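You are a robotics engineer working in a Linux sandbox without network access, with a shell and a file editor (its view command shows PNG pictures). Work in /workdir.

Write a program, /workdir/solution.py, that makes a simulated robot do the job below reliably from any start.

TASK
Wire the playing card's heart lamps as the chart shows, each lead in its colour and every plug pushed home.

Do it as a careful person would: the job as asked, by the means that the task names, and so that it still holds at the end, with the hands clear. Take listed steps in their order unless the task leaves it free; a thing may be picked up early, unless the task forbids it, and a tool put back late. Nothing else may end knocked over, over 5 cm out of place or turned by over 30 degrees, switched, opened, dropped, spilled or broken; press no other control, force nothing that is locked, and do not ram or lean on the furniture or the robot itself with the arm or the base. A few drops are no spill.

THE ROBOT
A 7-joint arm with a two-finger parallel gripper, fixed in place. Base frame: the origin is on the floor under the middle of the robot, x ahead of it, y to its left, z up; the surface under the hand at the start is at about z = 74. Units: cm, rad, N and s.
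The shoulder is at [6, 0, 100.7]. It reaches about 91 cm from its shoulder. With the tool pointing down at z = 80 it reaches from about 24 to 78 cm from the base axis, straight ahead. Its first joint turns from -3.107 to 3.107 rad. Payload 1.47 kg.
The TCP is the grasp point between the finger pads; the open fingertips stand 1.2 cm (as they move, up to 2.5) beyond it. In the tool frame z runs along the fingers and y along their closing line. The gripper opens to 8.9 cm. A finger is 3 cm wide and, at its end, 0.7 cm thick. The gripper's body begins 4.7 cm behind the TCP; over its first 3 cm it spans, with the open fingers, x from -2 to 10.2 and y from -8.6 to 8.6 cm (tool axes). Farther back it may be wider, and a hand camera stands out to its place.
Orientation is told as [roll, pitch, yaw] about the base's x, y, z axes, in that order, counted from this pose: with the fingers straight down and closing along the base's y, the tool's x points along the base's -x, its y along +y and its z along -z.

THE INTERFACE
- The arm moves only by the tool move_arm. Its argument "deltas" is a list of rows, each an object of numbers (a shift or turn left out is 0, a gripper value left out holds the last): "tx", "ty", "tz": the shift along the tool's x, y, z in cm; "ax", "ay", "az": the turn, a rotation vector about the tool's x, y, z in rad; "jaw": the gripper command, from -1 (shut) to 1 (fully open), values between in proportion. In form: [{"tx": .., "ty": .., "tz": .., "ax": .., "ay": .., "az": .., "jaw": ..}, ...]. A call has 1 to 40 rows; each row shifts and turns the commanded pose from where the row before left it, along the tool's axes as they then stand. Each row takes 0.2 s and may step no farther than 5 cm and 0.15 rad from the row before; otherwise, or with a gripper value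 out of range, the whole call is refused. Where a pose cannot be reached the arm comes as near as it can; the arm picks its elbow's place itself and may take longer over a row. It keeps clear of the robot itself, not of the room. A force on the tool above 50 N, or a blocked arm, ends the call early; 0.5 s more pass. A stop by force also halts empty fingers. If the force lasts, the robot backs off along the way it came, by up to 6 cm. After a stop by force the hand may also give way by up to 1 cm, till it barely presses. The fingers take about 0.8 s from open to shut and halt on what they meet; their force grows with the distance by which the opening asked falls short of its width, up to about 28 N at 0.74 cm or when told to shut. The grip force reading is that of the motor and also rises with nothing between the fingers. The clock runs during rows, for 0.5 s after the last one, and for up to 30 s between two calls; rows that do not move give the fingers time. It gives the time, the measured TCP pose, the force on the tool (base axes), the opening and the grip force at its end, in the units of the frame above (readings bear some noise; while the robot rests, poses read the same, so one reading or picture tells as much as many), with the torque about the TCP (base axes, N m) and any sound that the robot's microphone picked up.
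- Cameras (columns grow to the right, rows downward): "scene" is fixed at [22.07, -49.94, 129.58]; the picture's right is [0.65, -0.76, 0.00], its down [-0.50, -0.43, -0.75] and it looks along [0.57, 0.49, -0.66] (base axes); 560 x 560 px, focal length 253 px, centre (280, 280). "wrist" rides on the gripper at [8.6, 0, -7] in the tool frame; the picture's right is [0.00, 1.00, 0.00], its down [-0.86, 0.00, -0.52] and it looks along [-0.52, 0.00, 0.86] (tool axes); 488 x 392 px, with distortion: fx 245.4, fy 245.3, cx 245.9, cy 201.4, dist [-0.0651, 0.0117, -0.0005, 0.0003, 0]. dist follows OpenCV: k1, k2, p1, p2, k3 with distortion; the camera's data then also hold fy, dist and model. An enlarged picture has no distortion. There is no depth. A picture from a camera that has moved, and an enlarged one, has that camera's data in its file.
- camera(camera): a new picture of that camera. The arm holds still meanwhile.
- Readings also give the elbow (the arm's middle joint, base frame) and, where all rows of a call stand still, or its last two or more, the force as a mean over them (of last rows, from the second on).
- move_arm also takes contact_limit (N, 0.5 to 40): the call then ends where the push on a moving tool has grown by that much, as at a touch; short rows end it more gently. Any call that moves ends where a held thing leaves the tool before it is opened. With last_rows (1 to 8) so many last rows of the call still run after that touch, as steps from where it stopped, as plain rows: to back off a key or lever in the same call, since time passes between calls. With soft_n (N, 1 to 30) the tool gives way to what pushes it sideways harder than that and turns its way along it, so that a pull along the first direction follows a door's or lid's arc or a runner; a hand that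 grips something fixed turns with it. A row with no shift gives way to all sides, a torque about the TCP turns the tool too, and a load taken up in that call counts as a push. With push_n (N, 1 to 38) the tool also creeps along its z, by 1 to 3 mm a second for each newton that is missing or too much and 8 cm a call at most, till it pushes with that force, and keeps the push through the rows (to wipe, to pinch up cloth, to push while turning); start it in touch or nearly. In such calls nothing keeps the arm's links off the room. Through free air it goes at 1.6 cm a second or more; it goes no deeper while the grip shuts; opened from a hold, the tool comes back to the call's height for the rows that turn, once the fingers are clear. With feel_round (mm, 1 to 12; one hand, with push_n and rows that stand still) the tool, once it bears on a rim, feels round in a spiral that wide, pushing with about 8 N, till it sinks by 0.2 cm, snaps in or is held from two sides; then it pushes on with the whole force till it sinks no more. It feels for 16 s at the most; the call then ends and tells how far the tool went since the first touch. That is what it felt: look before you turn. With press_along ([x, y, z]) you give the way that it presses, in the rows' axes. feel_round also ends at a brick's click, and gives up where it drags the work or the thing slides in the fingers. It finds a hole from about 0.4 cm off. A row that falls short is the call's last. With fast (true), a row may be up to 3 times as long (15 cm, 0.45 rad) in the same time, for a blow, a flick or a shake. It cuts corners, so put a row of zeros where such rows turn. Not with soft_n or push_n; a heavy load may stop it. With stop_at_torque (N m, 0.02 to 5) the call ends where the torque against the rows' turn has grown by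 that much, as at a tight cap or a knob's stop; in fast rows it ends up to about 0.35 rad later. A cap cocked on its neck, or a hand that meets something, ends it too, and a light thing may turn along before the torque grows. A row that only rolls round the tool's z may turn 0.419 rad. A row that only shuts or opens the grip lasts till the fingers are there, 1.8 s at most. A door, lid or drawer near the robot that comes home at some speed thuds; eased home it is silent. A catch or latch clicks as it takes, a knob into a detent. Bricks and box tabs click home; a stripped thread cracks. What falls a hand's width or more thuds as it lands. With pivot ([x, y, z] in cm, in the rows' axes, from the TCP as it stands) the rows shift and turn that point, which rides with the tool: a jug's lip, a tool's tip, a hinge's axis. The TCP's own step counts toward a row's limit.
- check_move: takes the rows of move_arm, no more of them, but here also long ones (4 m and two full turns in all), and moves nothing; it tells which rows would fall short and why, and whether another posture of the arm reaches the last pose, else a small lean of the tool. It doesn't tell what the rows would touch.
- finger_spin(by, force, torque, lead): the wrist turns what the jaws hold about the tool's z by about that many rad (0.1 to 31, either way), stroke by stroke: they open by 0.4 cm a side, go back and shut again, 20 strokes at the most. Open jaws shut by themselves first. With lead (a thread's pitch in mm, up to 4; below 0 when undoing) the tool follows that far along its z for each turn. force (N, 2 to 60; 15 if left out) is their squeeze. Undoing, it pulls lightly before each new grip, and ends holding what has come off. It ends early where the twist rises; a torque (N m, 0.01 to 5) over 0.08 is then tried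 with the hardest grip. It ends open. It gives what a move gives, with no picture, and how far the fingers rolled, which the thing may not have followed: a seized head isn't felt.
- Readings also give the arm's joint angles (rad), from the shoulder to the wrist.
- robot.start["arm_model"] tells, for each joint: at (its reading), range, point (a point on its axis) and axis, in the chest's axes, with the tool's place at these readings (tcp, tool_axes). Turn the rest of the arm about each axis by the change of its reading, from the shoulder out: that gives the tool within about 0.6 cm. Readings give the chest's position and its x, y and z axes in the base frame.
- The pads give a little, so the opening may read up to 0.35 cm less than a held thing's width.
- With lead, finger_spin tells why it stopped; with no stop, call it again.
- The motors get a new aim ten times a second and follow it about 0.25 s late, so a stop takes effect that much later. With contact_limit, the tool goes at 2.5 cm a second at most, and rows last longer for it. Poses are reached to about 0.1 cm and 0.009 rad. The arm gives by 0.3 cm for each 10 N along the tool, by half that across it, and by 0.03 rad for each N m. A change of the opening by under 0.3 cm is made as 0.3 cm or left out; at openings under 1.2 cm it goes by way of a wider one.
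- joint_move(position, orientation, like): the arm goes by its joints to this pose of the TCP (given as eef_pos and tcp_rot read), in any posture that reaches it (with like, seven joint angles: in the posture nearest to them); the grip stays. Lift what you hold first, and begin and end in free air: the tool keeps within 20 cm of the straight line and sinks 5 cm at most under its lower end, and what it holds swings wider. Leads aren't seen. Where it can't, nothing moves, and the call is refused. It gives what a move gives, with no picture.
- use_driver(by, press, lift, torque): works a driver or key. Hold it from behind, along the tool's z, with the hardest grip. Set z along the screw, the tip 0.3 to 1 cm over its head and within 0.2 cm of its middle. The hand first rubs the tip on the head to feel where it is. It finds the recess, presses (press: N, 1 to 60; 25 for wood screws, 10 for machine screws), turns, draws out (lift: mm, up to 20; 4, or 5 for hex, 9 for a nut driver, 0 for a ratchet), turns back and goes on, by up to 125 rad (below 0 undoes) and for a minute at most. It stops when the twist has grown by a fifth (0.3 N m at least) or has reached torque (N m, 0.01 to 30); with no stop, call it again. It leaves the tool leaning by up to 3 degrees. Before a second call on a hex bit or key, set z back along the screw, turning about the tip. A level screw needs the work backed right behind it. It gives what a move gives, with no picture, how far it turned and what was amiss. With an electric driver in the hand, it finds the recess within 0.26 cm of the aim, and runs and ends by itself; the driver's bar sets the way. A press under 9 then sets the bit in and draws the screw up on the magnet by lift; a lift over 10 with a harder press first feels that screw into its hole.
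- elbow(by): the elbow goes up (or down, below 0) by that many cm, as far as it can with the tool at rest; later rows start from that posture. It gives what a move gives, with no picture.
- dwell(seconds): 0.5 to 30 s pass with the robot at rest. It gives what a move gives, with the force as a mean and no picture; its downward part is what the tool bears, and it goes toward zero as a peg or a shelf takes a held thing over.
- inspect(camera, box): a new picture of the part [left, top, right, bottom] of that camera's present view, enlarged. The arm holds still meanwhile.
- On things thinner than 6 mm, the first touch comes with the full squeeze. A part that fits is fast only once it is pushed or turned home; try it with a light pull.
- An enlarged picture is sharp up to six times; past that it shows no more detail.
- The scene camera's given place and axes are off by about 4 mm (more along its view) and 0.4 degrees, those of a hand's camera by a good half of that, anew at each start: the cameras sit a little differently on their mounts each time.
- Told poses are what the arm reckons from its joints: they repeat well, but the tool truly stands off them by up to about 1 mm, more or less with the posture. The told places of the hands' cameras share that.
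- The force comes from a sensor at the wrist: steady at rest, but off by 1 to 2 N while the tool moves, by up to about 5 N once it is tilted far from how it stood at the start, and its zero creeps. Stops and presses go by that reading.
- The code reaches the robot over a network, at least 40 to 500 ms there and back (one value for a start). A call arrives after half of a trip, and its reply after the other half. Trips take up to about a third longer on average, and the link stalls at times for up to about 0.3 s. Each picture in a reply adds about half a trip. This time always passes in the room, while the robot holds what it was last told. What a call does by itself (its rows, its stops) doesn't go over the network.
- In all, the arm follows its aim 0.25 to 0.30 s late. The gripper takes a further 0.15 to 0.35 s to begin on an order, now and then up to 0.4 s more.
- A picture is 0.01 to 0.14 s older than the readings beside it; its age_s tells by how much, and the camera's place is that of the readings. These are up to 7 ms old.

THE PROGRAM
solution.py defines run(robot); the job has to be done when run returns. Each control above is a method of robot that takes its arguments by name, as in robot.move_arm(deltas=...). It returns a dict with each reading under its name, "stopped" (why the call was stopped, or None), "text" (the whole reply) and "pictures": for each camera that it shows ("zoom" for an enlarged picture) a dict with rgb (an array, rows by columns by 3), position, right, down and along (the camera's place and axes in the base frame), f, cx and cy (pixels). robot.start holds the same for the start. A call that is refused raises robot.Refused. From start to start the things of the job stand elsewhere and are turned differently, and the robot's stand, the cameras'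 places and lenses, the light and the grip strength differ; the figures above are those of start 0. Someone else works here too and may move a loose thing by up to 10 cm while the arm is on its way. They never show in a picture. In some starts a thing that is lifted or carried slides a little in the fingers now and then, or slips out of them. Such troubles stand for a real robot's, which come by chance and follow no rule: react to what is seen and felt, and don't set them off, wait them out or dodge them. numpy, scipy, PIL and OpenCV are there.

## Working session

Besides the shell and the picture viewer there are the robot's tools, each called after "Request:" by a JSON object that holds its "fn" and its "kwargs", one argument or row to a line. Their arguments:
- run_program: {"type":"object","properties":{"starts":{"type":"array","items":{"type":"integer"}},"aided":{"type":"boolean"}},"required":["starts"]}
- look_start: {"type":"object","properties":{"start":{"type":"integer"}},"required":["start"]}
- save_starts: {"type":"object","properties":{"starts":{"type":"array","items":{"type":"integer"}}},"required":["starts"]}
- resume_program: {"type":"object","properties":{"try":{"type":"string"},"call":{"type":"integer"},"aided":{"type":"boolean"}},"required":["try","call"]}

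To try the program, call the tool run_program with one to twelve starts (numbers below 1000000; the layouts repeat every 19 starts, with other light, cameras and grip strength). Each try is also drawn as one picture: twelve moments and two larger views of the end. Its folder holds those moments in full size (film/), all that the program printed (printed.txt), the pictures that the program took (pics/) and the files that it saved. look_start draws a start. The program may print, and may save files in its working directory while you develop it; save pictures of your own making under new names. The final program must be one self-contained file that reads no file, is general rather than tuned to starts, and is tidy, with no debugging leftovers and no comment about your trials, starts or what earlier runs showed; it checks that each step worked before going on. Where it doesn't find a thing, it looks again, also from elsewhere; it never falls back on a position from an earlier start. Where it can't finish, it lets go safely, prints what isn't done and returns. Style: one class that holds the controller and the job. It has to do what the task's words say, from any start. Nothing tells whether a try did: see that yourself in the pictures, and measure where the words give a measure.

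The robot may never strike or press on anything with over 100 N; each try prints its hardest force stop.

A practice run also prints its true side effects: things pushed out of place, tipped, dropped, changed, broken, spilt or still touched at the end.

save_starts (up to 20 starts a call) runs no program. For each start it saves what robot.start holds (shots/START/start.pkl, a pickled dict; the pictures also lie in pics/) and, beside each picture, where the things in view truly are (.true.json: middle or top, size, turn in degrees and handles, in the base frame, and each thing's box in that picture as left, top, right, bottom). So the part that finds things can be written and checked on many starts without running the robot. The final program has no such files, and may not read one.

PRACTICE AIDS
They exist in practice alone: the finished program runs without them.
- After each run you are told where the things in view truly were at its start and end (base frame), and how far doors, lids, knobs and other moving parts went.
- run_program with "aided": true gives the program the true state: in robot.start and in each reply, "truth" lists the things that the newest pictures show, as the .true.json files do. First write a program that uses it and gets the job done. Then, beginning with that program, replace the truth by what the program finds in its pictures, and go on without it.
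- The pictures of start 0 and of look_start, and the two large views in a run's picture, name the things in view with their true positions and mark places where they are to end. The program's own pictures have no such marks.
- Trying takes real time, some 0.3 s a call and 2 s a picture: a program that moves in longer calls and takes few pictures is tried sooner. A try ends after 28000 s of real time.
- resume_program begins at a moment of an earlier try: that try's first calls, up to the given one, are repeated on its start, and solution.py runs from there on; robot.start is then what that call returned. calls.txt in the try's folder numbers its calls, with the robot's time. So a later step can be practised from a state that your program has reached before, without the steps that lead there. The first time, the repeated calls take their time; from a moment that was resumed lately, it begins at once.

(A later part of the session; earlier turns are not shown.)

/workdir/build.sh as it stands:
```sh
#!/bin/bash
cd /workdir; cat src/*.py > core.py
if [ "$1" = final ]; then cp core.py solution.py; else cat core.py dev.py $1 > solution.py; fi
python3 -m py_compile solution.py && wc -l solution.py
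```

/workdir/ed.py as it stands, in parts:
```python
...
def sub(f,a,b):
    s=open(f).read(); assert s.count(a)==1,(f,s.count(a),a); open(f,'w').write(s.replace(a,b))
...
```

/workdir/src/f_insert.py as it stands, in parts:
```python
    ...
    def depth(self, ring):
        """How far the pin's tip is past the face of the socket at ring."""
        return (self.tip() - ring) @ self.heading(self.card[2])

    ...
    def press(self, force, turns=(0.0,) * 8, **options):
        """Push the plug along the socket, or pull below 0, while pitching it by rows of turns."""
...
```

```bash
cd /workdir && cat src/c_cam.py src/d_leads.py
```

```text
    # ------------------------------------------------------------------ pictures

    def shoot(self, box):
        """An enlarged picture of a part of the wrist camera's view."""
        reply = self.robot.inspect(camera='wrist', box=[int(round(edge)) for edge in box])
        picture = reply['pictures']['zoom']
        return Item(rgb=np.asarray(picture['rgb'], np.float32), f=picture['f'],
                    centre=np.array([picture['cx'], picture['cy']]),
                    eye=self.pos + self.rot @ self.eye, axes=self.VIEW @ self.rot.T)

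    def shoot_at(self, point, zoom):
        """A picture round a point in the room."""
        seen = self.VIEW @ (self.rot.T @ (point - self.pos) - self.eye)
        half = np.array([244, 196]) / zoom
        middle = np.array([246, 201]) + 245 * seen[:2] / max(seen[2], 1)
        middle = np.clip(middle, half, np.array([488, 392]) - half)
        return self.shoot(np.r_[middle - half, middle + half])

    @staticmethod
    def project(picture, points):
        """Pixel places of points, with pixel centres at whole numbers."""
        seen = (points - picture.eye) @ picture.axes.T
        return picture.f * seen[..., :2] / np.maximum(seen[..., 2:], 1e-3) + picture.centre - 0.5

    def sample(self, picture, points):
        """The picture's values at a grid of points in the room."""
        pixels = self.project(picture, points).astype(np.float32)
        return cv2.remap(picture.rgb, pixels, None, cv2.INTER_LINEAR)

    def tint(self, rgb, colour):
        """How far the colour's channel leads the other two in a white-balanced picture."""
        channel = self.CHANNEL[colour]
        return rgb[..., channel] - np.maximum(rgb[..., channel - 1], rgb[..., channel - 2])

    def chroma(self, picture, colour):
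        """A close picture as 1 where it has the colour and 0 where not."""
        tint = self.tint(cv2.GaussianBlur(picture.rgb, (0, 0), 1.0) / self.white, colour)
        full = np.clip(np.percentile(tint, 99), 0.5 * self.TINT[colour], 1.2 * self.TINT[colour])
        return np.clip(tint / full, 0, 1).astype(np.float32)

    def contrast(self, picture, image, points, outward):
        """How much greater the image is just inside of outline points than just outside."""
        pixels = self.project(picture, np.stack([points - outward, points + outward]))
        inside, outside = ndimage.map_coordinates(image, [pixels[..., 1], pixels[..., 0]],
                                                  order=1, mode='nearest')
        return inside - outside

    @staticmethod
    def soften(picture, image, width, point):
        """The image blurred by a width in cm, as seen at the distance of a point."""
        return cv2.GaussianBlur(image, (0, 0), width * picture.f / np.linalg.norm(point - picture.eye))

    @staticmethod
    def grid(*ranges):
        return np.stack(np.meshgrid(*ranges, indexing='ij'), -1).reshape(-1, len(ranges))

    @staticmethod
    def polish(score, start, steps):
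        """The best values near start for a score that takes rows of values."""
        simplex = np.vstack([start, start + np.diag(steps)])
        result = optimize.minimize(lambda values: -score(values[None])[0], start, method='Nelder-Mead',
                                   options=dict(initial_simplex=simplex, xatol=2e-3, fatol=1e-4))
        return result.x, -result.fun

    def overview(self, y):
        """Pictures of the table from one eye, high over the line y."""
        eye = np.array([54.0, y, self.table + 45])
        self.lift(11)
        self.grip(0)
        pictures = []
        for lean in (0, 0.63):
            rot = self.attitude(np.pi, -lean)
            self.swing(eye - rot @ self.EYE, rot)
            pictures += [self.shoot((left, 0, left + 280, 225)) for left in (0, 208)]
        return pictures

    def mosaic(self, pictures, height):
        """The pictures laid onto a level plane: its points, its colours and where it is seen."""
        eye = pictures[0].eye
        x, y = np.meshgrid(np.arange(20, 90, self.CELL), eye[1] + np.arange(-44, 44, self.CELL),
                           indexing='ij')
        points = np.stack([x, y, np.full_like(x, self.table + height)], -1)
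        rgb, best = np.zeros(points.shape, np.float32), np.zeros(x.shape)
        for picture in pictures:
            pixels = self.project(picture, points)
            inset = np.minimum(pixels, np.array(picture.rgb.shape[1::-1]) - 1 - pixels).min(-1)
            better = inset > best
            rgb[better], best[better] = self.sample(picture, points)[better], inset[better]
        return points, rgb, best > 0

    # ------------------------------------------------------------------ card

    def silhouettes(self, card, eye, corner, shape):
        """The modules as the eye would see them, on a mosaic at the height of their tops."""
        image = np.zeros(shape, np.float32)
        for face, middle, width in self.MODULES:
            x, y, z = np.meshgrid([face, face + self.MODULE_DEPTH],
                                  [middle - width / 2, middle + width / 2],
                                  [self.CARD_TOP, self.MODULE_TOP])
            box = self.from_card(x, y, z, card).reshape(-1, 3) - eye
            flat = eye + box * (self.table + self.MODULE_TOP - eye[2]) / box[:, 2:]
            cells = (flat - corner)[:, 1::-1] / self.CELL
            cv2.fillConvexPoly(image, cv2.convexHull(np.int32(cells * 16)), 1, shift=4)
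        return image

    def match_card(self, pictures):
        """The card's pose by its dark modules, and how well they match."""
        points, rgb, seen = self.mosaic(pictures, self.MODULE_TOP)
        self.white = np.median(rgb[seen], 0)
        dark = np.clip(2.2 - 3 * (rgb / self.white).min(-1), 0, 1) * seen
        dark = cv2.morphologyEx(dark.astype(np.float32), cv2.MORPH_CLOSE, np.ones((5, 5)))
        card, score = np.array([pictures[0].eye[0], pictures[0].eye[1], 0.0]), 0
        for turns in (np.arange(-0.4, 0.41, 0.04), np.arange(-0.03, 0.031, 0.005)):
            corner, trials = np.r_[card[:2] - [8, 25], 0], []
            for yaw in card[2] + turns:
                model = self.silhouettes(np.r_[card[:2], yaw], pictures[0].eye, corner, (370, 500))
                _, match, _, cell = cv2.minMaxLoc(cv2.matchTemplate(dark, model,
                                                                    cv2.TM_CCOEFF_NORMED))
                trials.append((match, *(points[cell[1], cell[0], :2] + [8, 25]), yaw))
            score, *card = max(trials)
            card = np.array(card)
        return card, score

    def find_card(self):
        for y in (0, 20, -20, 0):
            pictures = self.overview(y)
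            card, score = self.match_card(pictures)
            if score > 0.7:
                self.card = card
                self.draw_map(pictures)
                return
        raise self.Failed('the card was not found')

    def fit_fingers(self, picture, opening):
        """The shift of the camera that lays the fingertips onto their outline, and the fit."""
        half = opening / 2
        marks = [((1.55, side * (half + y), 2.4), (0, 0, 1)) for side in (-1, 1)
                 for y in (0.3, 0.37, 0.45, 0.53, 0.6)]
        marks += [((1.55, side * (half + 0.745), z), (0, side, 0)) for side in (-1, 1)
                  for z in (1.4, 1.6, 1.8, 2.0, 2.2)]
        points = self.pos + np.array([point for point, _ in marks]) @ self.rot.T
        outward = np.array([way for _, way in marks]) @ self.rot.T
        grey = picture.rgb.max(-1)
        dark = np.clip(1.6 - 2 * grey / np.percentile(grey, 70), 0, 1)

        def score(shifts, gap=0.05, image=self.soften(picture, dark, 0.04, points[0])):
            moved = points - (shifts @ self.rot.T)[:, None]
            return self.contrast(picture, image, moved, gap * outward).mean(-1)

        shifts = self.grid(*[np.arange(-0.8, 0.81, 0.08)] * 3)
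        return self.polish(score, shifts[score(shifts, 0.08).argmax()], [0.05] * 3)

    def calibrate(self):
        """Over bare table: find the camera's true place by the fingers, then feel the table."""
        spots = self.grid(np.arange(36, 42), np.arange(-15, 16), [self.table])
        spots = spots[np.argsort(-np.minimum(self.on_map(self.room(), spots), 12)
                                 + 0.01 * abs(spots[:, 1] - self.card[1]))]
        rot = self.attitude(np.pi)
        for height in (11, 8, 14):
            self.swing(spots[0] + self.UP * (self.FINGER + height), rot)
            self.grip(4.0)
            opening = np.mean([self.note(self.robot.dwell(seconds=0.5))['opening'] for _ in range(4)])
            shift, fit = self.fit_fingers(self.shoot((146, 190, 346, 350)), opening)
            if fit > 0.4:
                self.eye = self.eye + shift
                break
        self.grip(2.2)
        self.approach(spots[0] + self.UP * (self.FINGER + 1.5), rot)
        if not self.touch(-self.UP, 4):
            raise self.Failed('the table was not felt')
        self.table = self.pos[2] - self.FINGER

    # ------------------------------------------------------------------ leads

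    def draw_map(self, pictures):
        """A map of how much of each cell is covered by a lead of each colour."""
        points, rgb, seen = self.mosaic(pictures, 0.4)
        rgb = rgb / self.white.astype(np.float32)
        coarse = cv2.resize(rgb.min(-1), None, fx=0.2, fy=0.2, interpolation=cv2.INTER_AREA)
        light = ndimage.gaussian_filter(ndimage.grey_closing(coarse, 21), 2)
        light = np.maximum(cv2.resize(light, seen.shape[::-1]), 0.35)
        x, y = self.to_card(points)
        behind = (x > self.CARD_X[1] + 4.5) & (abs(y) < self.CARD_Y + 2) | (x > self.CARD_X[1] + 9.5)
        wide, cover = cv2.getStructuringElement(cv2.MORPH_ELLIPSE, (25, 25)), {}
        for colour in self.CHANNEL:
            tint = cv2.GaussianBlur(self.tint(rgb, colour) / light, (0, 0), 0.7)
            tint = np.clip(tint / self.TINT[colour], 0, 1)
            cover[colour] = cv2.morphologyEx(tint, cv2.MORPH_TOPHAT, wide) * (seen & ~behind)
        self.map = Item(corner=points[0, 0], eye=pictures[0].eye, cover=cover)

    def on_map(self, image, points):
        cells = (points[..., :2] - self.map.corner[:2]) / self.CELL
        return ndimage.map_coordinates(image, np.moveaxis(cells, -1, 0), order=1)

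    def as_mapped(self, point):
        """Where a raised point shows on the map."""
        eye = self.map.eye
        return eye + (point - eye) * (self.map.corner[2] - eye[2]) / (point[2] - eye[2])

    def plug_kernel(self, yaw):
        """Weights that score a plug's body, its boot and the free room beside and before it."""
        x, y = np.mgrid[-35:36, -35:36] * self.CELL
        along = x * np.cos(yaw) + y * np.sin(yaw)
        side = abs(y * np.cos(yaw) - x * np.sin(yaw))
        parts = ((0.7, (abs(along) < 1.3) & (side < 0.5) & (side > 0.25)),
                 (0.1, (abs(along) < 1.3) & (side < 0.25)),
                 (0.2, (abs(along + 2.3) < 0.8) & (side < 0.2)),
                 (-0.5, (abs(along) < 1.4) & (abs(side - 1.0) < 0.2)),
                 (-0.2, (abs(along + 2.5) < 0.5) & (abs(side - 0.7) < 0.2)),
                 (-0.5, (abs(along - 2.3) < 0.5) & (side < 0.5)))
        return sum(weight * part / part.sum() for weight, part in parts).astype(np.float32)

    def find_plugs(self, colour):
        """The loose plugs of a colour on the map."""
        cover = self.map.cover[colour]
        thick = ndimage.uniform_filter(cover, 9)
        kernels = [(yaw, self.plug_kernel(yaw)) for yaw in np.arange(-np.pi, np.pi, np.pi / 30)]
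        padded, trials = np.pad(cover, 45), []
        while thick.max() > 0.62 and len(trials) < 60:
            row, column = np.unravel_index(thick.argmax(), thick.shape)
            thick[max(row - 10, 0):row + 11, max(column - 10, 0):column + 11] = 0
            patch, best = padded[row:row + 91, column:column + 91], (-1,)
            for yaw, kernel in kernels:
                _, score, _, cell = cv2.minMaxLoc(cv2.matchTemplate(patch, kernel, cv2.TM_CCORR))
                best = max(best, (score, row + cell[1] - 10, column + cell[0] - 10, yaw))
            trials.append(best)
        plugs = []
        taken = [self.seated_end(name) for name in self.seated]
        for score, row, column, yaw in sorted(trials, reverse=True):
            pos = self.map.corner + [row * self.CELL, column * self.CELL, 0]
            if score > 0.5 and not any(self.overlaps(pos, other) for other in taken + plugs):
                plugs.append(Item(colour=colour, pos=pos, yaw=yaw, score=score, socket=None))
        return plugs

    def overlaps(self, pos, plug):
        along, across = (self.heading(plug.yaw + np.array([0, np.pi / 2])) @ (pos - plug.pos))
        return -3.2 < along < 2.4 and abs(across) < 0.95

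    def seated_end(self, name):
        pos = self.socket(name) - self.heading(self.card[2]) * self.BODY / 2
        return Item(colour=self.seated[name], pos=self.as_mapped(pos), yaw=self.card[2],
                    score=1.0, socket=name)

    def trace(self, start, ends):
        """Follow the cable from a plug; gives the cheapest course to each end that it meets,
        and the first stretch of it that is plain to see.

        Courses are scored by how well they keep on the colour, how little they bend and
        how near their length comes to a lead's.
        """
        step, turns = 0.5, np.array([0, .05, -.05, .12, -.12, .22, -.22, .34, -.34, .5, -.5])
        ridge = ndimage.gaussian_filter(self.map.cover[start.colour], 1.0)
        tail = self.BODY / 2 + self.BOOT
        place = (start.pos - tail * self.heading(start.yaw))[None, :2] + np.outer(
            [-0.2, 0, 0.2], self.heading(start.yaw + np.pi / 2)[:2])
        yaw, cost, bend = np.full(3, start.yaw + np.pi), np.zeros(3), np.zeros(3)
        layers, found, sure = [(place, None)], {}, 1
        for count in range(1, int((self.CABLE + 5) / step)):
            parent = np.repeat(np.arange(len(yaw)), len(turns))
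            turn = np.tile(turns, len(yaw))
            yaw = yaw[parent] + turn
            place = place[parent] + step * np.c_[np.cos(yaw), np.sin(yaw)]
            miss = 1 - np.minimum(self.on_map(ridge, place) / 0.7, 1)
            cost = cost[parent] + 1.5 * miss ** 2 + 3 * turn ** 2 + 4 * (turn - bend[parent]) ** 2
            order = np.argsort(cost)
            key = np.c_[place / 0.15, self.wrap(yaw) / 0.12].round() @ [1e7, 1e3, 1]
            keep = order[np.sort(np.unique(key[order], return_index=True)[1])[:700]]
            place, yaw, cost, bend = place[keep], yaw[keep], cost[keep], turn[keep]
            layers.append((place, parent[keep]))
            sure = count if cost[0] < 8 and count * step < 25 else sure
            short = self.CABLE - count * step
            for index, end in enumerate(ends):
                slack = 3.0 if (start.socket or end.socket) and short > 0 else 1.0
                gap = np.linalg.norm(place - (end.pos - tail * self.heading(end.yaw))[:2], axis=1)
                total = (cost + 4 * gap ** 2 + 6 * self.wrap(yaw - end.yaw) ** 2
                         + min(0.5 * (short / slack) ** 2, 10 + abs(short)))
                if end is not start and total.min() < found.get(index, (60,))[0]:
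                    found[index] = (total.min(), count, total.argmin())

        def course(count, node):
            nodes = []
            for places, parents in layers[count::-1]:
                nodes.append(places[node])
                node = None if parents is None else parents[node]
            return np.array(nodes[::-1])

        return ({index: (total, course(count, node)) for index, (total, count, node) in found.items()},
                course(sure, 0))

    def pairings(self, indices, costs):
        """Every way to pair ends, with its cost; the diagonal holds the cost of staying single."""
        if not indices:
            return [(0.0, [])]
        first, rest = indices[0], indices[1:]
        ways = [(cost + costs[first, first], pairs) for cost, pairs in self.pairings(rest, costs)]
        for other in rest:
            if costs[first, other] < costs[first, first] + costs[other, other]:
                ways += [(cost + costs[first, other], pairs + [(first, other)])
                         for cost, pairs in self.pairings([i for i in rest if i != other], costs)]
        return ways

    def find_leads(self, colour, anchor=None):
        """The ends of a colour on the map, each with its mate and its cable's course.

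        anchor names the socket that holds a lead by one end. An end's margin is low
        where another pairing explains the map nearly as well.
        """
        ends = self.find_plugs(colour)[:9] + ([self.seated_end(anchor)] if anchor else [])
        costs, courses = np.full((len(ends), len(ends)), np.inf), {}
        for first, end in enumerate(ends):
            costs[first, first] = np.interp(end.score, [0.5, 0.8], [0, 22])
            found, end.course = self.trace(end, ends)
            end.mate, end.margin = None, 0.0
            for other, (cost, course) in found.items():
                if cost < costs[first, other]:
                    costs[first, other] = costs[other, first] = cost
                    courses[first, other], courses[other, first] = course, course[::-1]
        ways = sorted(self.pairings(list(range(len(ends))), costs))
        for pair in ways[0][1]:
            margin = next(cost for cost, pairs in ways if pair not in pairs) - ways[0][0]
            for first, other in (pair, pair[::-1]):
                ends[first].mate, ends[first].course = ends[other], courses[first, other]
                ends[first].margin = margin
        return [end for end in ends if end.mate or end.score > 0.75]

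    def room(self, own=None):
        """A map of the distance to the nearest lead, leaving out the lead of the end own."""
        taken = np.uint8(np.max(list(self.map.cover.values()), 0) > 0.45)
        if own:
            mine = np.zeros_like(taken)
            strokes = [(own.course, 1.0)] + [
                (end.pos[:2] + np.outer([-2.0, 1.2], self.heading(end.yaw)[:2]), 1.8)
                for end in (own, own.mate) if end]
            for line, width in strokes:
                cells = np.int32((line - self.map.corner[:2])[:, ::-1] / self.CELL + 0.5)
                cv2.polylines(mine, [cells], False, 1, int(width / self.CELL))
            others = [cover for colour, cover in self.map.cover.items() if colour != own.colour]
            taken[(mine > 0) & (np.max(others, 0) < 0.45)] = 0
        taken = cv2.morphologyEx(taken, cv2.MORPH_OPEN, np.ones((2, 2), np.uint8))
        return cv2.distanceTransform(1 - taken, cv2.DIST_L2, 5) * self.CELL
```

```bash
cd /workdir && cat src/e_pick.py
```

```text
    # ------------------------------------------------------------------ picking up

    def body_fit(self, picture, image, centre, axis, gap):
        """How well plug bodies at rows of places fit the picture: by their sides and their front."""
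        view = self.unit(centre - picture.eye)
        side = self.unit(np.cross(axis, view))
        up = np.cross(axis, side)
        up *= -np.sign((up * view).sum(-1, keepdims=True) * (axis * view).sum(-1, keepdims=True))
        ahead = self.unit(axis - view * (axis * view).sum(-1, keepdims=True))
        centre, axis, side, up, ahead = (v[:, None] for v in (centre, axis, side, up, ahead))
        along, sign = self.grid(np.linspace(-1.25, 1.25, 9), [-1, 1]).T[:, :, None]
        flanks = centre + along * axis + sign * side * self.RADIUS
        angle = np.linspace(-1, 1, 9)[:, None]
        rim = (centre + axis * self.BODY / 2
               + 0.97 * self.RADIUS * (np.sin(angle) * side + np.cos(angle) * up))
        outward = self.unit(np.cos(angle) * ahead + 0.5 * np.sin(angle) * side)
        return (self.contrast(picture, image, flanks, gap * sign * side).mean(-1),
                self.contrast(picture, image, rim, gap * outward).mean(-1))

    def plug_score(self, pictures, plug, gap):
        """A score for rows of (x, y, z, yaw, rise) by the plug's outline in the pictures."""
        images = [self.soften(picture, self.chroma(picture, plug.colour), 0.6 * gap, plug.pos)
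                  for picture in pictures]

        def score(poses):
            axis = self.heading(poses[:, 3], poses[:, 4])
            fits = [self.body_fit(picture, image, poses[:, :3], axis, gap)
                    for picture, image in zip(pictures, images)]
            return np.mean([0.6 * sides + 0.4 * front for sides, front in fits], 0)
        return score

    def fit_plug(self, pictures, plug):
        """The plug's pose in the room from two close pictures, and how well it fits."""
        eye, slack = self.map.eye, np.arange(-1.2, 1.21, 0.2)
        trials = self.grid(slack, slack, [0.6, 1.2, 2, 3, 4.2], [-0.15, 0, 0.15], [0])
        centres = eye + np.outer((self.table + trials[:, 2] - eye[2]) / (plug.pos[2] - eye[2]),
                                 plug.pos - eye)
        poses = np.c_[centres[:, :2] + trials[:, :2], centres[:, 2], plug.yaw + trials[:, 3],
                      trials[:, 4]]
        coarse, fine = (self.plug_score(pictures, plug, gap) for gap in (0.25, 0.09))
        pose = poses[(coarse(poses) - 0.03 * np.hypot(trials[:, 0], trials[:, 1])).argmax()]
        pose, _ = self.polish(coarse, pose, [0.1, 0.1, 0.3, 0.05, 0.15])
        return self.polish(fine, pose, [0.05, 0.05, 0.1, 0.02, 0.05])

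    def grasp_pose(self, centre, yaw, roll=0.0):
        """The tool's pose for a plug there, with the fingertips level with its underside."""
        rot = self.attitude(yaw, 0.0, roll)
        return centre - rot @ [-self.AHEAD, 0, self.FINGER - self.RADIUS], rot

    def locate(self, plug, near):
        """Look at a plug from two places above it; the hand ends over it."""
        pos, rot = self.grasp_pose(plug.pos, plug.yaw)
        inward = -np.sign(rot[:, 1] @ (pos - self.shoulder)) * rot[:, 1]
        views = [(pos + 11 * self.UP + aside * inward, winding)
                 for winding in (near, 0.0) for aside in (8, -8)]
        view, winding = next((view for view in views if self.posture(view[0], rot, view[1]) is not None),
                             views[0])
        self.grip(2.2)
        self.swing(view, rot, winding)
        pictures = [self.shoot_at(plug.pos, 3.2)]
        self.swing(pos + 8 * self.UP, rot, near)
        pictures.append(self.shoot_at(plug.pos, 3.2))
        pose, fit = self.fit_plug(pictures, plug)
        if fit < 0.5:
            raise self.Failed('the plug is not where it was')
        plug.pos, plug.yaw, plug.rise = pose[:3], pose[3], pose[4]
        lying = self.table + self.RADIUS + self.CARD_TOP * (self.off_card(plug.pos) < 0)
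        if plug.pos[2] < lying + 0.25 and abs(plug.rise) < 0.15:
            plug.pos[2], plug.rise = lying, 0.0

    def check_below(self, plug):
        """Look once more at the plug, from just over it, and follow a small shift."""
        score = self.plug_score([self.shoot_at(plug.pos, 3.5)], plug, 0.09)
        slack = np.arange(-0.5, 0.51, 0.05)

        def flat(shifts):
            return score(np.r_[plug.pos, plug.yaw, plug.rise] + np.pad(shifts, ((0, 0), (0, 3))))

        shifts = self.grid(slack, slack)
        shift, fit = self.polish(flat, shifts[flat(shifts).argmax()], [0.03, 0.03])
        if fit < 0.45:
            raise self.Failed('the plug is not where it was')
        plug.pos = plug.pos + np.r_[shift, 0]

    def pick(self, plug, near):
        """Take a plug by its body, from above, with its pin ahead of the fingers."""
        self.tried.append(plug.pos)
        self.locate(plug, near)
        pos, rot = self.grasp_pose(plug.pos, plug.yaw)
        self.approach(pos + 1.7 * self.UP, rot)
        self.check_below(plug)
        pos, rot = self.grasp_pose(plug.pos, plug.yaw)
        self.approach(pos + 1.4 * self.UP, rot)
        self.touch(-self.UP, 1.8, 1.4)
        if self.pos[2] - pos[2] > 0.3:
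            raise self.Failed('the fingers landed on something')
        self.grip(0)
        if not 0.95 < self.opening < 1.35:
            raise self.Failed('the fingers did not close on a plug')
        self.held = Item(colour=plug.colour, centre=self.rot.T @ (plug.pos - self.pos) * [1, 0, 1],
                         rise=None, tip=None, roll=0.0, end=plug)
        self.held.centre = self.find_rim(self.shoot_held())
        self.lift(6.5)
        self.check_hold()
        self.tried.pop()

    def shoot_held(self):
        return self.shoot_at(self.pos + self.rot @ (self.held.centre - [2.6, 0, 0]), 5)

    def find_rim(self, picture):
        """The held plug's middle in the tool's axes, by its front rim, if it lies level and at
        the depth at which it was taken."""
        held = self.held
        image = self.soften(picture, self.chroma(picture, held.colour), 0.03, self.pos)

        def score(shifts):
            centres = self.pos + (held.centre + np.pad(shifts, ((0, 0), (0, 1)))) @ self.rot.T
            axes = np.tile(-self.rot[:, 0], (len(shifts), 1))
            sides, front = self.body_fit(picture, image, centres, axes, 0.05)
            return 0.2 * sides + front

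        shifts = self.grid(np.arange(-1.2, 1.21, 0.04), np.arange(-0.24, 0.25, 0.04))
        shift, fit = self.polish(score, shifts[score(shifts).argmax()], [0.02, 0.02])
        if fit < 0.3:
            raise self.Failed('the plug is not seen in the fingers')
        return held.centre + np.r_[shift, 0]

    def check_hold(self):
        """Make sure that the plug still sits well in the fingers, and measure how it sits."""
        held = self.held
        if self.opening < 0.9:
            self.held = None
            raise self.Failed('the plug slipped out')
        picture = self.shoot_held()
        centre = self.find_rim(picture)
        moved, held.centre = abs(centre - held.centre).max(), centre
        if held.tip is None or moved > 0.04:
            self.find_pin(picture)
        if moved > 0.4 or centre[0] > -0.2 or abs(held.rise) > 0.2:
            raise self.Failed('the plug sits askew in the fingers')
        return picture

    # ------------------------------------------------------------------ carrying

    def wound(self, pos, rot, start=None):
        """The last joint's angle, elbow upright, after a carry to a pose by the short turn."""
        at, axes, near = start or (self.pos, self.rot, self.joints[6])
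        return (self.wrist_angle(at, axes, near) + self.bearing(pos) - self.bearing(at)
                - self.wrap(self.yaw_of(rot) - self.yaw_of(axes)))

    def carry(self, pos, rot):
        """Carry the plug through the air, stopping if its cable pulls."""
        for _ in range(3):
            start = self.pos
            if self.move(pos, rot, step=2.0, limit=5):
                self.ease_wrist()
                if np.linalg.norm(self.pos - pos) > 1 or np.trace(self.rot.T @ rot) < 2.99:
                    raise self.Failed('the carry fell short')
                return
            if self.opening < 0.9 or np.linalg.norm(self.pos - start) < 1.5:
                break
        raise self.Failed('the carry was stopped')

    def in_bounds(self, points):
        """How far points lie inside the part of the table that leads may be laid on."""
        x, y = self.to_card(points)
        return np.min([points[..., 0] - 25, self.radius(points) - 26, 54 - abs(y)], 0)

    def in_lanes(self, points):
        """How far points lie inside the strip before the sockets that has to stay free."""
        x, y = self.to_card(points)
        return np.minimum(x + 13, self.CARD_Y + 1 - abs(y))

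    def set_down(self, name, anchor):
        """Lay the held plug on bare table, turned so that it is easy to bring to a socket."""
        spots = self.grid(np.arange(28, 70), np.arange(-55, 56), [self.table + self.RADIUS])
        room = np.minimum(self.on_map(self.room(self.held.end), spots), self.off_card(spots) - 1.5)
        cost = (0.1 * np.linalg.norm(spots - self.socket(name), axis=1) - 2 * np.minimum(room, 4.5)
                + np.maximum(self.in_lanes(spots), 0) + np.maximum(self.radius(spots) - 60, 0)
                + np.maximum(3 - self.in_bounds(spots), 0) * 3)
        if anchor:
            cost += np.maximum(np.linalg.norm(spots - self.socket(anchor), axis=1) - 30, 0) * 2
        spots, side = spots[np.argsort(cost)[:12]], -np.sign(self.bearing(self.socket(name)))
        choices = [(spot, self.bearing(spot) + side * turn) for turn in (0.3, 0.1, -0.3) for spot in spots]
        for spot, yaw in choices + [(spot, self.yaw_of(self.rot)) for spot in spots]:
            pos, rot = self.grasp_pose(spot, yaw)
            if self.feasible(pos, rot, self.wound(pos, rot), 6.5):
                self.lift(6.5)
                self.carry(pos + 6.5 * self.UP, rot)
                break
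        self.let_go()

    def let_go(self):
        """Lower what the fingers hold till it rests, open them and rise."""
        drop = self.pos[2] - self.FINGER - self.table
        if drop < 1 or self.move(self.aimed - (drop - 0.8) * self.UP, step=0.4, limit=4):
            self.touch(-self.UP, 1.2, 0.0)
        self.grip(2.2)
        self.held = None
        self.lift(11)

    # ------------------------------------------------------------------ dragging

    def finger_room(self, room, centre, yaw, width):
        """The free room round fingers set down there, open by width; negative if there is none."""
        along, across = self.heading(yaw), self.heading(yaw + np.pi / 2)
        spine = centre + np.outer(np.linspace(-1.5, 1.5, 7), along)
        half = width / 2 + 0.7
        outline = np.vstack([spine + half * across, spine - half * across])
        edge = self.off_card(outline)
        x, y = self.to_card(outline)
        bracket = np.maximum(abs(x - 18.7) - 1.2, abs(y) - self.CARD_Y - 2.8)
        flat = max(min(edge.min(), bracket.min()), -edge.max())
        return min(self.on_map(room, spine).min() - half, flat - 0.4,
                   self.off_modules(outline).min() - 0.7)

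    def plug_room(self, plug, room):
        """Like finger_room, for the grip on a plug; its own lead counts where it comes back."""
        centre = plug.pos - self.AHEAD * self.heading(plug.yaw)
        own = np.linalg.norm(plug.course[10:] - centre[:2], axis=1).min(initial=9) - 2.3
        mate = np.linalg.norm(plug.mate.pos - centre) - 2.5 if plug.mate else 9
        return min(self.finger_room(room, centre, plug.yaw, 2.0), own, mate, self.REACH - self.radius(centre))

    def failures_near(self, point):
        return sum(np.linalg.norm(point[:2] - place[:2]) < 1.5 for place in self.tried)

    def cable_pose(self, point, yaw, lean):
        """The tool's pose for a cable there, with the lowest part of the fingertips on the table."""
        rot = self.attitude(yaw, -lean)
        corner = -1.5 if lean else 0.0
        return np.r_[point[:2], self.table] - rot @ [corner, 0, self.FINGER], rot

    def cable_grips(self, plug, room):
        """Places on a plug's cable that the fingers can take, each with its cost."""
        course, grips = plug.course, []
        for index in range(5, len(course) - 5, 2):
            point = np.r_[course[index], self.table]
            chord = course[index + 3] - course[index - 3]
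            chord *= -np.sign(chord @ (point - self.shoulder)[:2])
            yaw = np.arctan2(chord[1], chord[0])
            far = abs(np.arange(len(course)) - index) > 10
            own = np.linalg.norm(course[far] - point[:2], axis=1).min(initial=9) - 2.0
            free = min(self.finger_room(room, point, yaw, 1.8), own)
            for lean in (0, 0.15, 0.3, 0.45, 0.6, 0.75):
                pos, rot = self.cable_pose(point, yaw, lean)
                if self.radius(point) < self.REACH + 24 * lean and self.posture(pos, rot) is not None:
                    cost = (12 * max(0.4 - free, 0) + 8 * lean + 6 * self.failures_near(point)
                            + 3 * (self.off_card(point) < 0))
                    grips.append(Item(point=point, yaw=yaw, lean=lean, length=index / 2, cost=cost))
                    break
        return grips

    @staticmethod
    def towed(place, grip, shifts):
        """Where a thing at place ends when it is towed on a rod from grip by rows of shifts."""
        rod = place[:2] - grip[:2]
        length, way = np.linalg.norm(rod), np.arctan2(-shifts[:, 1], -shifts[:, 0])
        angle = np.arctan2(rod[1], rod[0]) - way
        angle = way + 2 * np.arctan(np.tan(angle / 2) * np.exp(-np.linalg.norm(shifts, axis=1) / length))
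        return grip + shifts + length * np.c_[np.cos(angle), np.sin(angle), 0 * angle]

    def plan_drag(self, plug, socket):
        """Where to take a plug's cable and how to shift it so that the plug comes to lie free."""
        room, mate, plans = self.room(plug), plug.mate, []
        ways = self.grid(np.arange(-np.pi, np.pi, 0.15), np.arange(6, 40, 2))
        shifts = self.heading(ways[:, 0]) * ways[:, 1:]
        for grip in self.cable_grips(plug, room):
            goal, rest = grip.point + shifts, self.CABLE - grip.length
            cost = (grip.cost + 0.06 * ways[:, 1] + 3 * np.maximum(-self.in_bounds(goal), 0)
                    + np.maximum(self.in_lanes(goal), 0) + np.maximum(self.radius(goal) - 62, 0))
            for share in (0.25, 0.5, 0.75, 1):
                cost += np.maximum(1 - self.off_card(grip.point + share * shifts), 0) / 2
            ends = [plug]
            if mate and mate.socket:
                taut = np.linalg.norm(goal - self.socket(mate.socket), axis=1) - rest
                cost += 3 * np.maximum(taut, 0) + 0.15 * grip.length
            elif mate:
                ends.append(mate)
                cost += 0.2 * abs(grip.length - rest) / 2
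            for end in ends:
                place = self.towed(end.pos, grip.point, shifts)
                pull = -(shifts @ self.unit((end.pos - grip.point) * [1, 1, 0])) / ways[:, 1]
                legs = [self.on_map(room, goal + share * (place - goal)) for share in (0, .25, .5, .75)]
                free = np.minimum(self.on_map(room, place), self.off_card(place) - 1)
                cost += (2.5 * np.maximum(4 - free, 0) + np.maximum(self.radius(place) - 64, 0) * 1.5
                         + np.maximum(self.in_lanes(place), 0) + 5 * (1 - pull)
                         + 3 * np.maximum(1 - self.in_bounds(place), 0)
                         + 0.4 * np.maximum(2 - np.array(legs), 0).sum(0)
                         + 0.04 * np.linalg.norm(place - self.socket(socket), axis=1)) / len(ends)
            plans.append((cost.min(), grip, shifts[cost.argmin()]))
        if not plans:
            raise self.Failed('the lead is out of reach')
        return min(plans, key=lambda plan: plan[0])[1:]

    def find_cable(self, picture, grip, colour):
        """The cable's place and heading near a planned grip, from a close picture."""
        image = self.soften(picture, self.chroma(picture, colour), 0.08, grip.point)
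        trials = self.grid(np.arange(-1.2, 1.21, 0.05), np.arange(-0.3, 0.31, 0.05))
        centres = (grip.point + 0.2 * self.UP + trials[:, :1] * self.heading(grip.yaw + np.pi / 2))
        yaws = grip.yaw + trials[:, 1]
        spine = centres[:, None] + np.linspace(-1, 1, 9)[:, None] * self.heading(yaws)[:, None]
        across = 0.3 * self.heading(yaws + np.pi / 2)[:, None]
        fit = sum(self.contrast(picture, image, spine + way, way).mean(-1) for way in (across, -across)) / 2
        best = (fit - 0.1 * abs(trials[:, 0])).argmax()
        if fit[best] < 0.5:
            raise self.Failed('the cable is not where it was')
        grip.point, grip.yaw = centres[best] - 0.2 * self.UP, yaws[best]

    def drag(self, plug, socket):
        """Tow a lead by its cable till its plug lies free and within reach."""
        grip, shift = self.plan_drag(plug, socket)
        pos, rot = self.cable_pose(grip.point, grip.yaw, grip.lean)
        self.grip(1.9)
        self.swing(pos + 10 * self.UP, rot)
        self.find_cable(self.shoot_at(grip.point, 3), grip, plug.colour)
        self.tried.append(grip.point)
        pos, rot = self.cable_pose(grip.point, grip.yaw, grip.lean)
        self.approach(pos + 1.5 * self.UP, rot)
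        self.find_cable(self.shoot_at(grip.point, 3), grip, plug.colour)
        pos, rot = self.cable_pose(grip.point, grip.yaw, grip.lean)
        self.approach(pos + 1.1 * self.UP, rot)
        self.touch(-self.UP, 1.6, 1.1)
        self.grip(0)
        if not 0.1 < self.opening < 0.6:
            raise self.Failed('the fingers did not close on a cable')
        path = grip.point + np.outer(np.linspace(0, 1, 12), shift)
        self.move(self.aimed + self.UP * (5.5 if self.off_modules(path).min() < 2.5 else 1.6),
                  step=0.5, limit=6)
        self.move(self.aimed + shift, step=2.0, limit=6)
        if self.opening > 0.1:
            self.tried.pop()
        self.let_go()
```

```bash
cd /workdir && cat src/f_insert.py src/g_job.py dev.py lg.sh pv.py ed.py
```

```text
    # ------------------------------------------------------------------ plugging in

    def find_pin(self, picture):
        """Measure how the held plug rises and where the round end of its pin is."""
        held = self.held
        grey = self.soften(picture, np.log(picture.rgb.mean(-1) + 10), 0.012, self.pos)
        radius, length = self.PIN_RADIUS[held.colour], self.PIN[held.colour]
        top = held.centre + [-self.BODY / 2, 0, -self.RADIUS]
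        angle = np.r_[[-1] * 4, np.linspace(-1, 1, 15), [1] * 4][:, None] * np.pi / 2
        back = np.r_[0.4:0:-0.1, [0] * 15, 0.1:0.45:0.1][:, None] * (length - 0.6)

        def axes(values):
            return np.c_[-np.cos(values[:, 0]), values[:, 1], -np.sin(values[:, 0])]

        def balls(values):
            down = np.c_[-np.sin(values[:, 0]), 0 * values[:, 1], np.cos(values[:, 0])]
            return top + self.RADIUS * down + (length - radius) * axes(values)

        def score(values):
            ball, side = self.pos + balls(values) @ self.rot.T, self.rot[:, 1]
            ahead = self.unit(np.cross(ball - picture.eye, side))
            ahead *= -np.sign(ahead @ self.rot[:, 0])[:, None]
            outward = np.cos(angle) * ahead[:, None] + np.sin(angle) * side
            outline = ball[:, None] + radius * outward - back * (axes(values) @ self.rot.T)[:, None]
            steps = self.contrast(picture, grey, outline, 0.025 * outward)
            return np.tanh(np.maximum(-steps, 0.6 * steps) / 0.25).mean(-1)

        trials = self.grid(np.arange(-0.35, 0.351, 0.01), np.arange(-0.08, 0.081, 0.01))
        values, fit = self.polish(score, trials[score(trials).argmax()], [0.01, 0.01])
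        if fit < 0.62:
            values = np.array([held.rise or 0.0, 0])
        held.rise = values[0]
        held.tip = (balls(values[None]) + radius * axes(values[None]))[0]
        return fit

    def find_ring(self, picture, guess, colour):
        """The middle of a socket's ring on the upright plane through guess; None if not seen."""
        cell, left = 0.02, self.heading(self.card[2] + np.pi / 2)
        up, across = np.mgrid[-60:61, -55:56] * cell
        points = guess + up[..., None] * self.UP + across[..., None] * left
        grey = self.sample(picture, points).min(-1)
        grey = np.minimum(grey, 2.5 * np.median(grey[30:90, 35:76]) + 10)
        span = np.hypot(*np.mgrid[-23:24, -23:24]) * cell
        model = np.exp(-((span - self.RING[colour]) / 0.045) ** 2).astype(np.float32)
        mask = np.float32(abs(span - self.RING[colour]) < 0.13)
        match = np.nan_to_num(cv2.matchTemplate(grey, model, cv2.TM_CCOEFF_NORMED, mask=mask), posinf=0)
        _, fit, _, (column, row) = cv2.minMaxLoc(match)
        return points[row + 23, column + 23] if fit > 0.4 else None

    def tip(self):
        return self.pos + self.rot @ self.held.tip

    def aim(self, tip):
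        """Bring the pin's tip to a place, with the plug along the sockets and its nose a shade low."""
        rot = self.attitude(self.card[2], -self.held.rise - 0.01, self.held.roll)
        self.approach(tip - rot @ self.held.tip, rot)

    def depth(self, ring):
        """How far the pin's tip is past the face of the socket at ring."""
        return (self.tip() - ring) @ self.heading(self.card[2])

    def sight_ring(self, guess, gap):
        """Find the ring from gap cm before it, shifting a little where it is not seen."""
        forward, left = self.heading(self.card[2]), self.heading(self.card[2] + np.pi / 2)
        for back, aside in ((0, 0), (0.5, 0), (0.3, 0.4), (0.3, -0.4)):
            self.aim(guess - (gap + back) * forward + aside * left)
            ring = self.find_ring(self.shoot_held(), guess, self.held.colour)
            if ring is not None:
                return ring
        raise self.Failed('the socket is not seen')

    def press(self, force, turns=(0.0,) * 8, **options):
        """Push the plug along the socket, or pull below 0, while pitching it by rows of turns."""
        way = np.sign(force) * self.rot.T @ self.heading(self.card[2])
        if any(turns):
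            options['pivot'] = (self.held.tip + [0.4, 0, 0]).tolist()
        self.note(self.robot.move_arm(deltas=[{'ay': turn} for turn in turns], push_n=abs(force),
                                      press_along=way.tolist(), **options))
        self.aimed = self.pos

    def push_home(self, ring, groping):
        """Push the pin into the socket at ring; tells whether the plug snapped home and holds."""
        forward, rock = self.heading(self.card[2]), np.array([0.02] * 4 + [-0.04] * 2)
        self.snapped = False
        self.aim(ring - 0.3 * forward + 0.05 * self.UP)
        self.move(self.aimed + 0.9 * forward, step=0.1, limit=6)
        if groping and self.depth(ring) < 0.3:
            self.press(20, (0.0,) * 3, feel_round=3)
        self.press(18)
        for force, turns in ((19, rock), (19, -rock), (25, 0 * rock)):
            if not self.snapped and self.depth(ring) > 0.3:
                self.press(force, turns.tolist())
        if not self.snapped:
            return False
        self.press(15, (0.0,) * 2)
        home = self.depth(ring)
        self.press(-4, (0.0,) * 7)
        return home > self.PIN[self.held.colour] - 0.3 and home - self.depth(ring) < 0.25

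    def find_socket(self, name):
        """Come down before a socket, feel its face and find the middle of its ring."""
        forward, held, ring = self.heading(self.card[2]), self.held, self.socket(name)
        self.aim(ring - 2.3 * forward)
        seen = self.find_ring(self.check_hold(), ring, held.colour)
        ring = self.sight_ring(ring, 1.5) if seen is None else seen
        self.aim(ring - 0.7 * forward + 0.7 * self.UP)
        if not self.touch(forward, 1.5):
            raise self.Failed('the socket was not felt')
        return self.sight_ring(ring + self.depth(ring) * (forward - 0.8 * self.UP), 1.1)

    def insert(self, name):
        """Plug the held plug into a socket, try it with a light pull and let go."""
        for attempt in range(4):
            ring = self.find_socket(name)
            if self.push_home(ring, attempt > 0):
                self.seated[name], self.held = self.held.colour, None
                self.grip(2.2)
                self.lift(11)
                return
            self.move(self.pos - (self.depth(ring) + 0.6) * self.heading(self.card[2]), step=0.15)
        raise self.Failed('the plug did not go in')

    # ------------------------------------------------------------------ the job

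    def entry(self, name, start=None):
        """How to come before a socket with a plug: the tool's pose, its roll and its winding.

        The hand rolls about the plug where the wrist alone would not turn far enough.
        """
        centre = self.socket(name) - 5.1 * self.heading(self.card[2])
        wound = self.wound(*self.grasp_pose(centre, self.card[2]), start)
        roll = np.sign(wound) * np.clip((abs(wound) - 3.25) / 1.5, 0, 0.24)
        return *self.grasp_pose(centre, self.card[2], roll), roll, wound

    def route(self, plug, name):
        """How to wind the wrist for taking a plug, and whether it then gets to the socket."""
        pos, rot = self.grasp_pose(plug.pos, plug.yaw)
        natural = self.wrist_angle(pos, rot)
        routes = []
        for near in (natural, natural - 2 * np.pi * np.sign(natural)):
            goal, level, _, wound = self.entry(name, (pos, rot, near))
            if (self.feasible(pos, rot, near, 8) and self.feasible(goal, level, wound, 5.2)
                    and self.feasible(goal + 3.7 * self.heading(self.card[2]), level, wound, 0)):
                routes.append((max(abs(near) + 0.1, abs(wound)), near))
        return (min(routes)[1], True) if routes else (natural, False)

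    def choose(self, colour, name, anchor):
        """The plug on the map to take next, or None."""
        ends = self.find_leads(colour, anchor)
        loose = [end for end in ends if not end.socket]
        if anchor:
            if ends[-1].mate:
                return ends[-1].mate
            single = [end for end in loose if not end.mate
                      and np.linalg.norm(end.pos - self.socket(anchor)) < self.CABLE + 8]
            if len(single) == 1:
                single[0].mate, single[0].margin = ends[-1], 5.0
                return single[0]
            return None

        def trouble(end):
            room = self.room(end)
            crossed = (self.on_map(room, end.course) < 0.6).mean()
            return (3 * (self.plug_room(end, room) < 0) + 2 * (self.plug_room(end.mate, room) < 0)
                    + 8 * crossed + 0.05 * abs(end.pos[1] - self.socket(name)[1])
                    + self.failures_near(end.pos))

        return min((end for end in loose if end.mate), key=trouble, default=None)

    def search(self, colour, name, anchor, side):
        """Look for the plug to take next, first from over the line y = side."""
        for y in (side, self.card[1] - np.sign(side - self.card[1]) * 30, self.card[1]):
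            self.draw_map(self.overview(np.clip(y, -36, 36)))
            plug = self.choose(colour, name, anchor)
            if plug:
                return plug
        raise self.Failed(f'no {colour} plug was found')

    def deliver(self, name, anchor):
        """Carry the held plug to just over the way into a socket."""
        pos, rot, self.held.roll, _ = self.entry(name)
        pos[2], mate = self.pos[2], self.held.end.mate
        if not anchor and mate and np.linalg.norm(mate.pos - pos) > self.CABLE - 4:
            if self.to_card(mate.pos)[1] * self.SOCKETS[name][1] < 0:
                self.carry(self.from_card(-16, self.SOCKETS[name][1] * 0.6, pos[2] - self.table), self.rot)
        self.carry(pos, rot)

    def connect(self, colour, name, anchor, side):
        """Put a plug into a socket: the free end of the lead in anchor, or else a new lead's."""
        self.tried, drags = [], 0
        for _ in range(14):
            try:
                plug = self.search(colour, name, anchor, side)
                middle = plug.pos[1] if not anchor else (2 * plug.pos[1] + plug.mate.pos[1]) / 3
                side, room = middle, self.room(plug)
                free = self.plug_room(plug, room) - 0.5 * max(self.failures_near(plug.pos) - 1, 0)
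                if not anchor and drags < 2:
                    free = min(free, self.plug_room(plug.mate, room))
                unsure = anchor and colour == 'green' and plug.margin < 3
                if free < -0.1 * drags or self.radius(plug.pos) > self.REACH + 1:
                    drags += 1
                    self.drag(plug, name)
                    continue
                near, direct = self.route(plug, name)
                self.pick(plug, near)
                if unsure or not direct:
                    self.set_down(name, anchor)
                    continue
                self.deliver(name, anchor)
                self.insert(name)
                mate = plug.mate.pos[1] if plug.mate else side
                return np.clip(mate, self.socket(name)[1] - 22, self.socket(name)[1] + 22)
            except self.Failed as failure:
                print(f'{name}: {failure}')
                self.recover(name, anchor)
        raise self.Failed(f'the {colour} lead is not in {name}')

    def recover(self, name, anchor):
        """Lay down whatever the fingers hold and rise clear."""
        if self.held and self.opening > 0.9:
            try:
                if self.off_modules(self.pos) < 5 and self.pos[2] < self.table + 6:
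                    self.move(self.pos + 2.3 * self.rot[:, 0], step=0.3, limit=20)
                self.set_down(name, anchor)
            except self.Failed:
                self.let_go()
        self.held = None
        self.grip(2.2)
        self.lift(11)

    def run(self):
        try:
            self.find_card()
            self.calibrate()
            self.find_card()
            for colour, first, second in self.CHART:
                side = self.card[1] + 30 * np.sign(self.SOCKETS[first][1] + self.SOCKETS[second][1] + 0.1)
                side = self.connect(colour, first, None, side)
                self.connect(colour, second, first, side)
                print(f'{colour} lead: {first} to {second}')
            self.overview(self.card[1])
        except self.Failed as failure:
            print(f'not done: {failure}')

def run(robot):
    CardWirer(robot).run()

# ---- development wrapper ----
import pickle,time,traceback
_plain=run
def run(robot):
    L=open('log.txt','w'); W=CardWirer; st=dict(n=0,depth=0,pics=[])
    def log(*a): L.write(' '.join(str(x) for x in a)+'\n'); L.flush()
    def fmt(v):
        if isinstance(v,np.ndarray): return '<rot %.2f %.2f>'%(W.yaw_of(v),np.arcsin(-v[2,0])) if v.shape==(3,3) else (str(np.round(v,2).tolist()) if v.size<9 else '<arr>')
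        if isinstance(v,(float,np.floating)): return '%.3f'%v
        if isinstance(v,Item):
            if hasattr(v,'rgb'): return '<pic %s>'%getattr(v,'n','')
            return '{'+' '.join(k+'='+(fmt(x) if k not in('mate','end') else (fmt(x.pos) if x else 'None')) for k,x in vars(v).items() if k not in('course',))+'}'
        if isinstance(v,(list,tuple)): return '('+','.join(fmt(x) for x in v)+')'
        if callable(v): return '<f>'
        return str(v)
    def wrap(name,state=False,enter=False):
        f=getattr(W,name)
        def g(s,*a,**k):
            ind='  '*st['depth']
            if enter: log('%.0f'%s.reply['clock'],ind+'>'+name,*[fmt(x) for x in a]); st['depth']+=1
            try: r=f(s,*a,**k)
            except W.Failed as e: log('%.0f'%s.reply['clock'],ind+'!'+name,e); raise
            finally: st['depth']-=enter
            if not enter or r is not None:
                log('%.0f'%s.reply['clock'],ind+name,*([] if enter else [fmt(x) for x in a]+[f'{x}={fmt(y)}' for x,y in k.items()]),'->',fmt(r),
                    *(['@',fmt(s.pos),'F',fmt(np.array(s.reply['force'])),'o',s.opening,'j',fmt(s.joints[[2,6]]),str(s.reply['stopped'] or '')[:50],'SNAP' if 'snap' in s.reply['text'] else '','#%d'%st['n']] if state else []))
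            if name in('find_pin',): log('   held',fmt(s.held))
            return r
        setattr(W,name,g)
    for n in 'find_card calibrate connect search pick drag set_down deliver insert recover push_home let_go find_socket'.split(): wrap(n,enter=True)
    for n in 'move swing grip touch press'.split(): wrap(n,state=True)
    for n in DEV_PLAIN: wrap(n)
    sh=W.shoot
    def shoot(s,box):
        p=sh(s,box); p.n=len(st['pics']); st['pics'].append(1)
        pickle.dump(dict(f=p.f,centre=p.centre,eye=p.eye,axes=p.axes,pos=s.pos,rot=s.rot,white=s.white,table=s.table,card=s.card,seated=dict(s.seated),held=None if s.held is None else {k:v for k,v in vars(s.held).items() if k!='end'},jpg=cv2.imencode('.png',p.rgb.astype(np.uint8))[1]),PK); PK.flush()
        return p
    PK=open('shots.pkl','wb'); W.shoot=shoot
    class Count:
        Refused=robot.Refused; start=robot.start
        def __getattr__(s,n):
            def f(**k): st['n']+=1; return getattr(robot,n)(**k)
            return f
    dm=W.draw_map
    def draw_map(s,pics): log('   map from pics',[p.n for p in pics]); return dm(s,pics)
    W.draw_map=draw_map
    t=time.time()
    try: DEV_MAIN(Count())
    finally: log('real %.0f s'%(time.time()-t))
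DEV_PLAIN='match_card fit_fingers find_leads choose route fit_plug find_rim find_pin find_ring plan_drag find_cable plug_room depth'.split()
DEV_MAIN=_plain
#!/bin/bash
# lg.sh run start from to [all]
f=/workdir/runs/$1_start$2/log.txt
if [ -z "$5" ]; then flt='plug_room|find_leads|search|map from|choose| swing | grip [02]\.'; else flt='plug_room|find_leads|search|choose'; fi
awk -v a=$3 -v b=$4 '{if($1+0>0)t=$1+0} t>=a && t<=b' $f | grep -Ev "$flt" | sed -E 's/colour=//g; s/ socket=None//g; s/ score=[0-9.]+//g; s/ cost=[0-9.]+//g; s/stopped in row ([0-9]+).*  /STOP\1 /; s/step=[0-9.]+ //; s/-0\.0([],])/0\1/g; s/, /,/g; s/ +/ /g; s/([0-9]\.[0-9]{2})[0-9]/\1/g' | cut -c1-${W:-170}
# pv.py run start cols scale n...
from off import *
S=shots(sys.argv[1],sys.argv[2]); sheet([label(gam(getpic(S[int(n)])),n) for n in sys.argv[5:]],int(sys.argv[3]),float(sys.argv[4]))
import re
A,B,C,D,E,F,G=['/workdir/src/'+n+'.py' for n in 'a_head b_arm c_cam d_leads e_pick f_insert g_job'.split()]
def sub(f,a,b):
    s=open(f).read(); assert s.count(a)==1,(f,s.count(a),a); open(f,'w').write(s.replace(a,b))
def method(f,name,new):
    """replace a whole method (with decorator) by new text ('' deletes)"""
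    s=open(f).read()
    m=re.search(r'(    @staticmethod\n)?    def '+name+r'\(.*?(?=^    def |^    @static|^    # ---|^def |\Z)',s,re.S|re.M); assert m,name
    new=new.strip('\n'); new=new+'\n\n' if new else ''
    open(f,'w').write(s[:m.start()]+new+s[m.end():])
```

```bash
cd /workdir && python3 - <<'E'
from ed import *
sub(F,"""        self.press(15, (0.0,) * 2)
        home = self.depth(ring)
        self.press(-4, (0.0,) * 7)
        return home > self.PIN[self.held.colour] - 0.3 and home - self.depth(ring) < 0.25
""","""        self.press(15, (0.0,) * 2)
        home = self.depth(ring)
        self.press(-4, (0.0,) * 7)
        fast = home > self.PIN[self.held.colour] - 0.3 and home - self.depth(ring) < 0.55
        if fast:
            self.press(3, (0.0,) * 4)
        return fast
""")
E
./build.sh
```

```text
1249 solution.py
```

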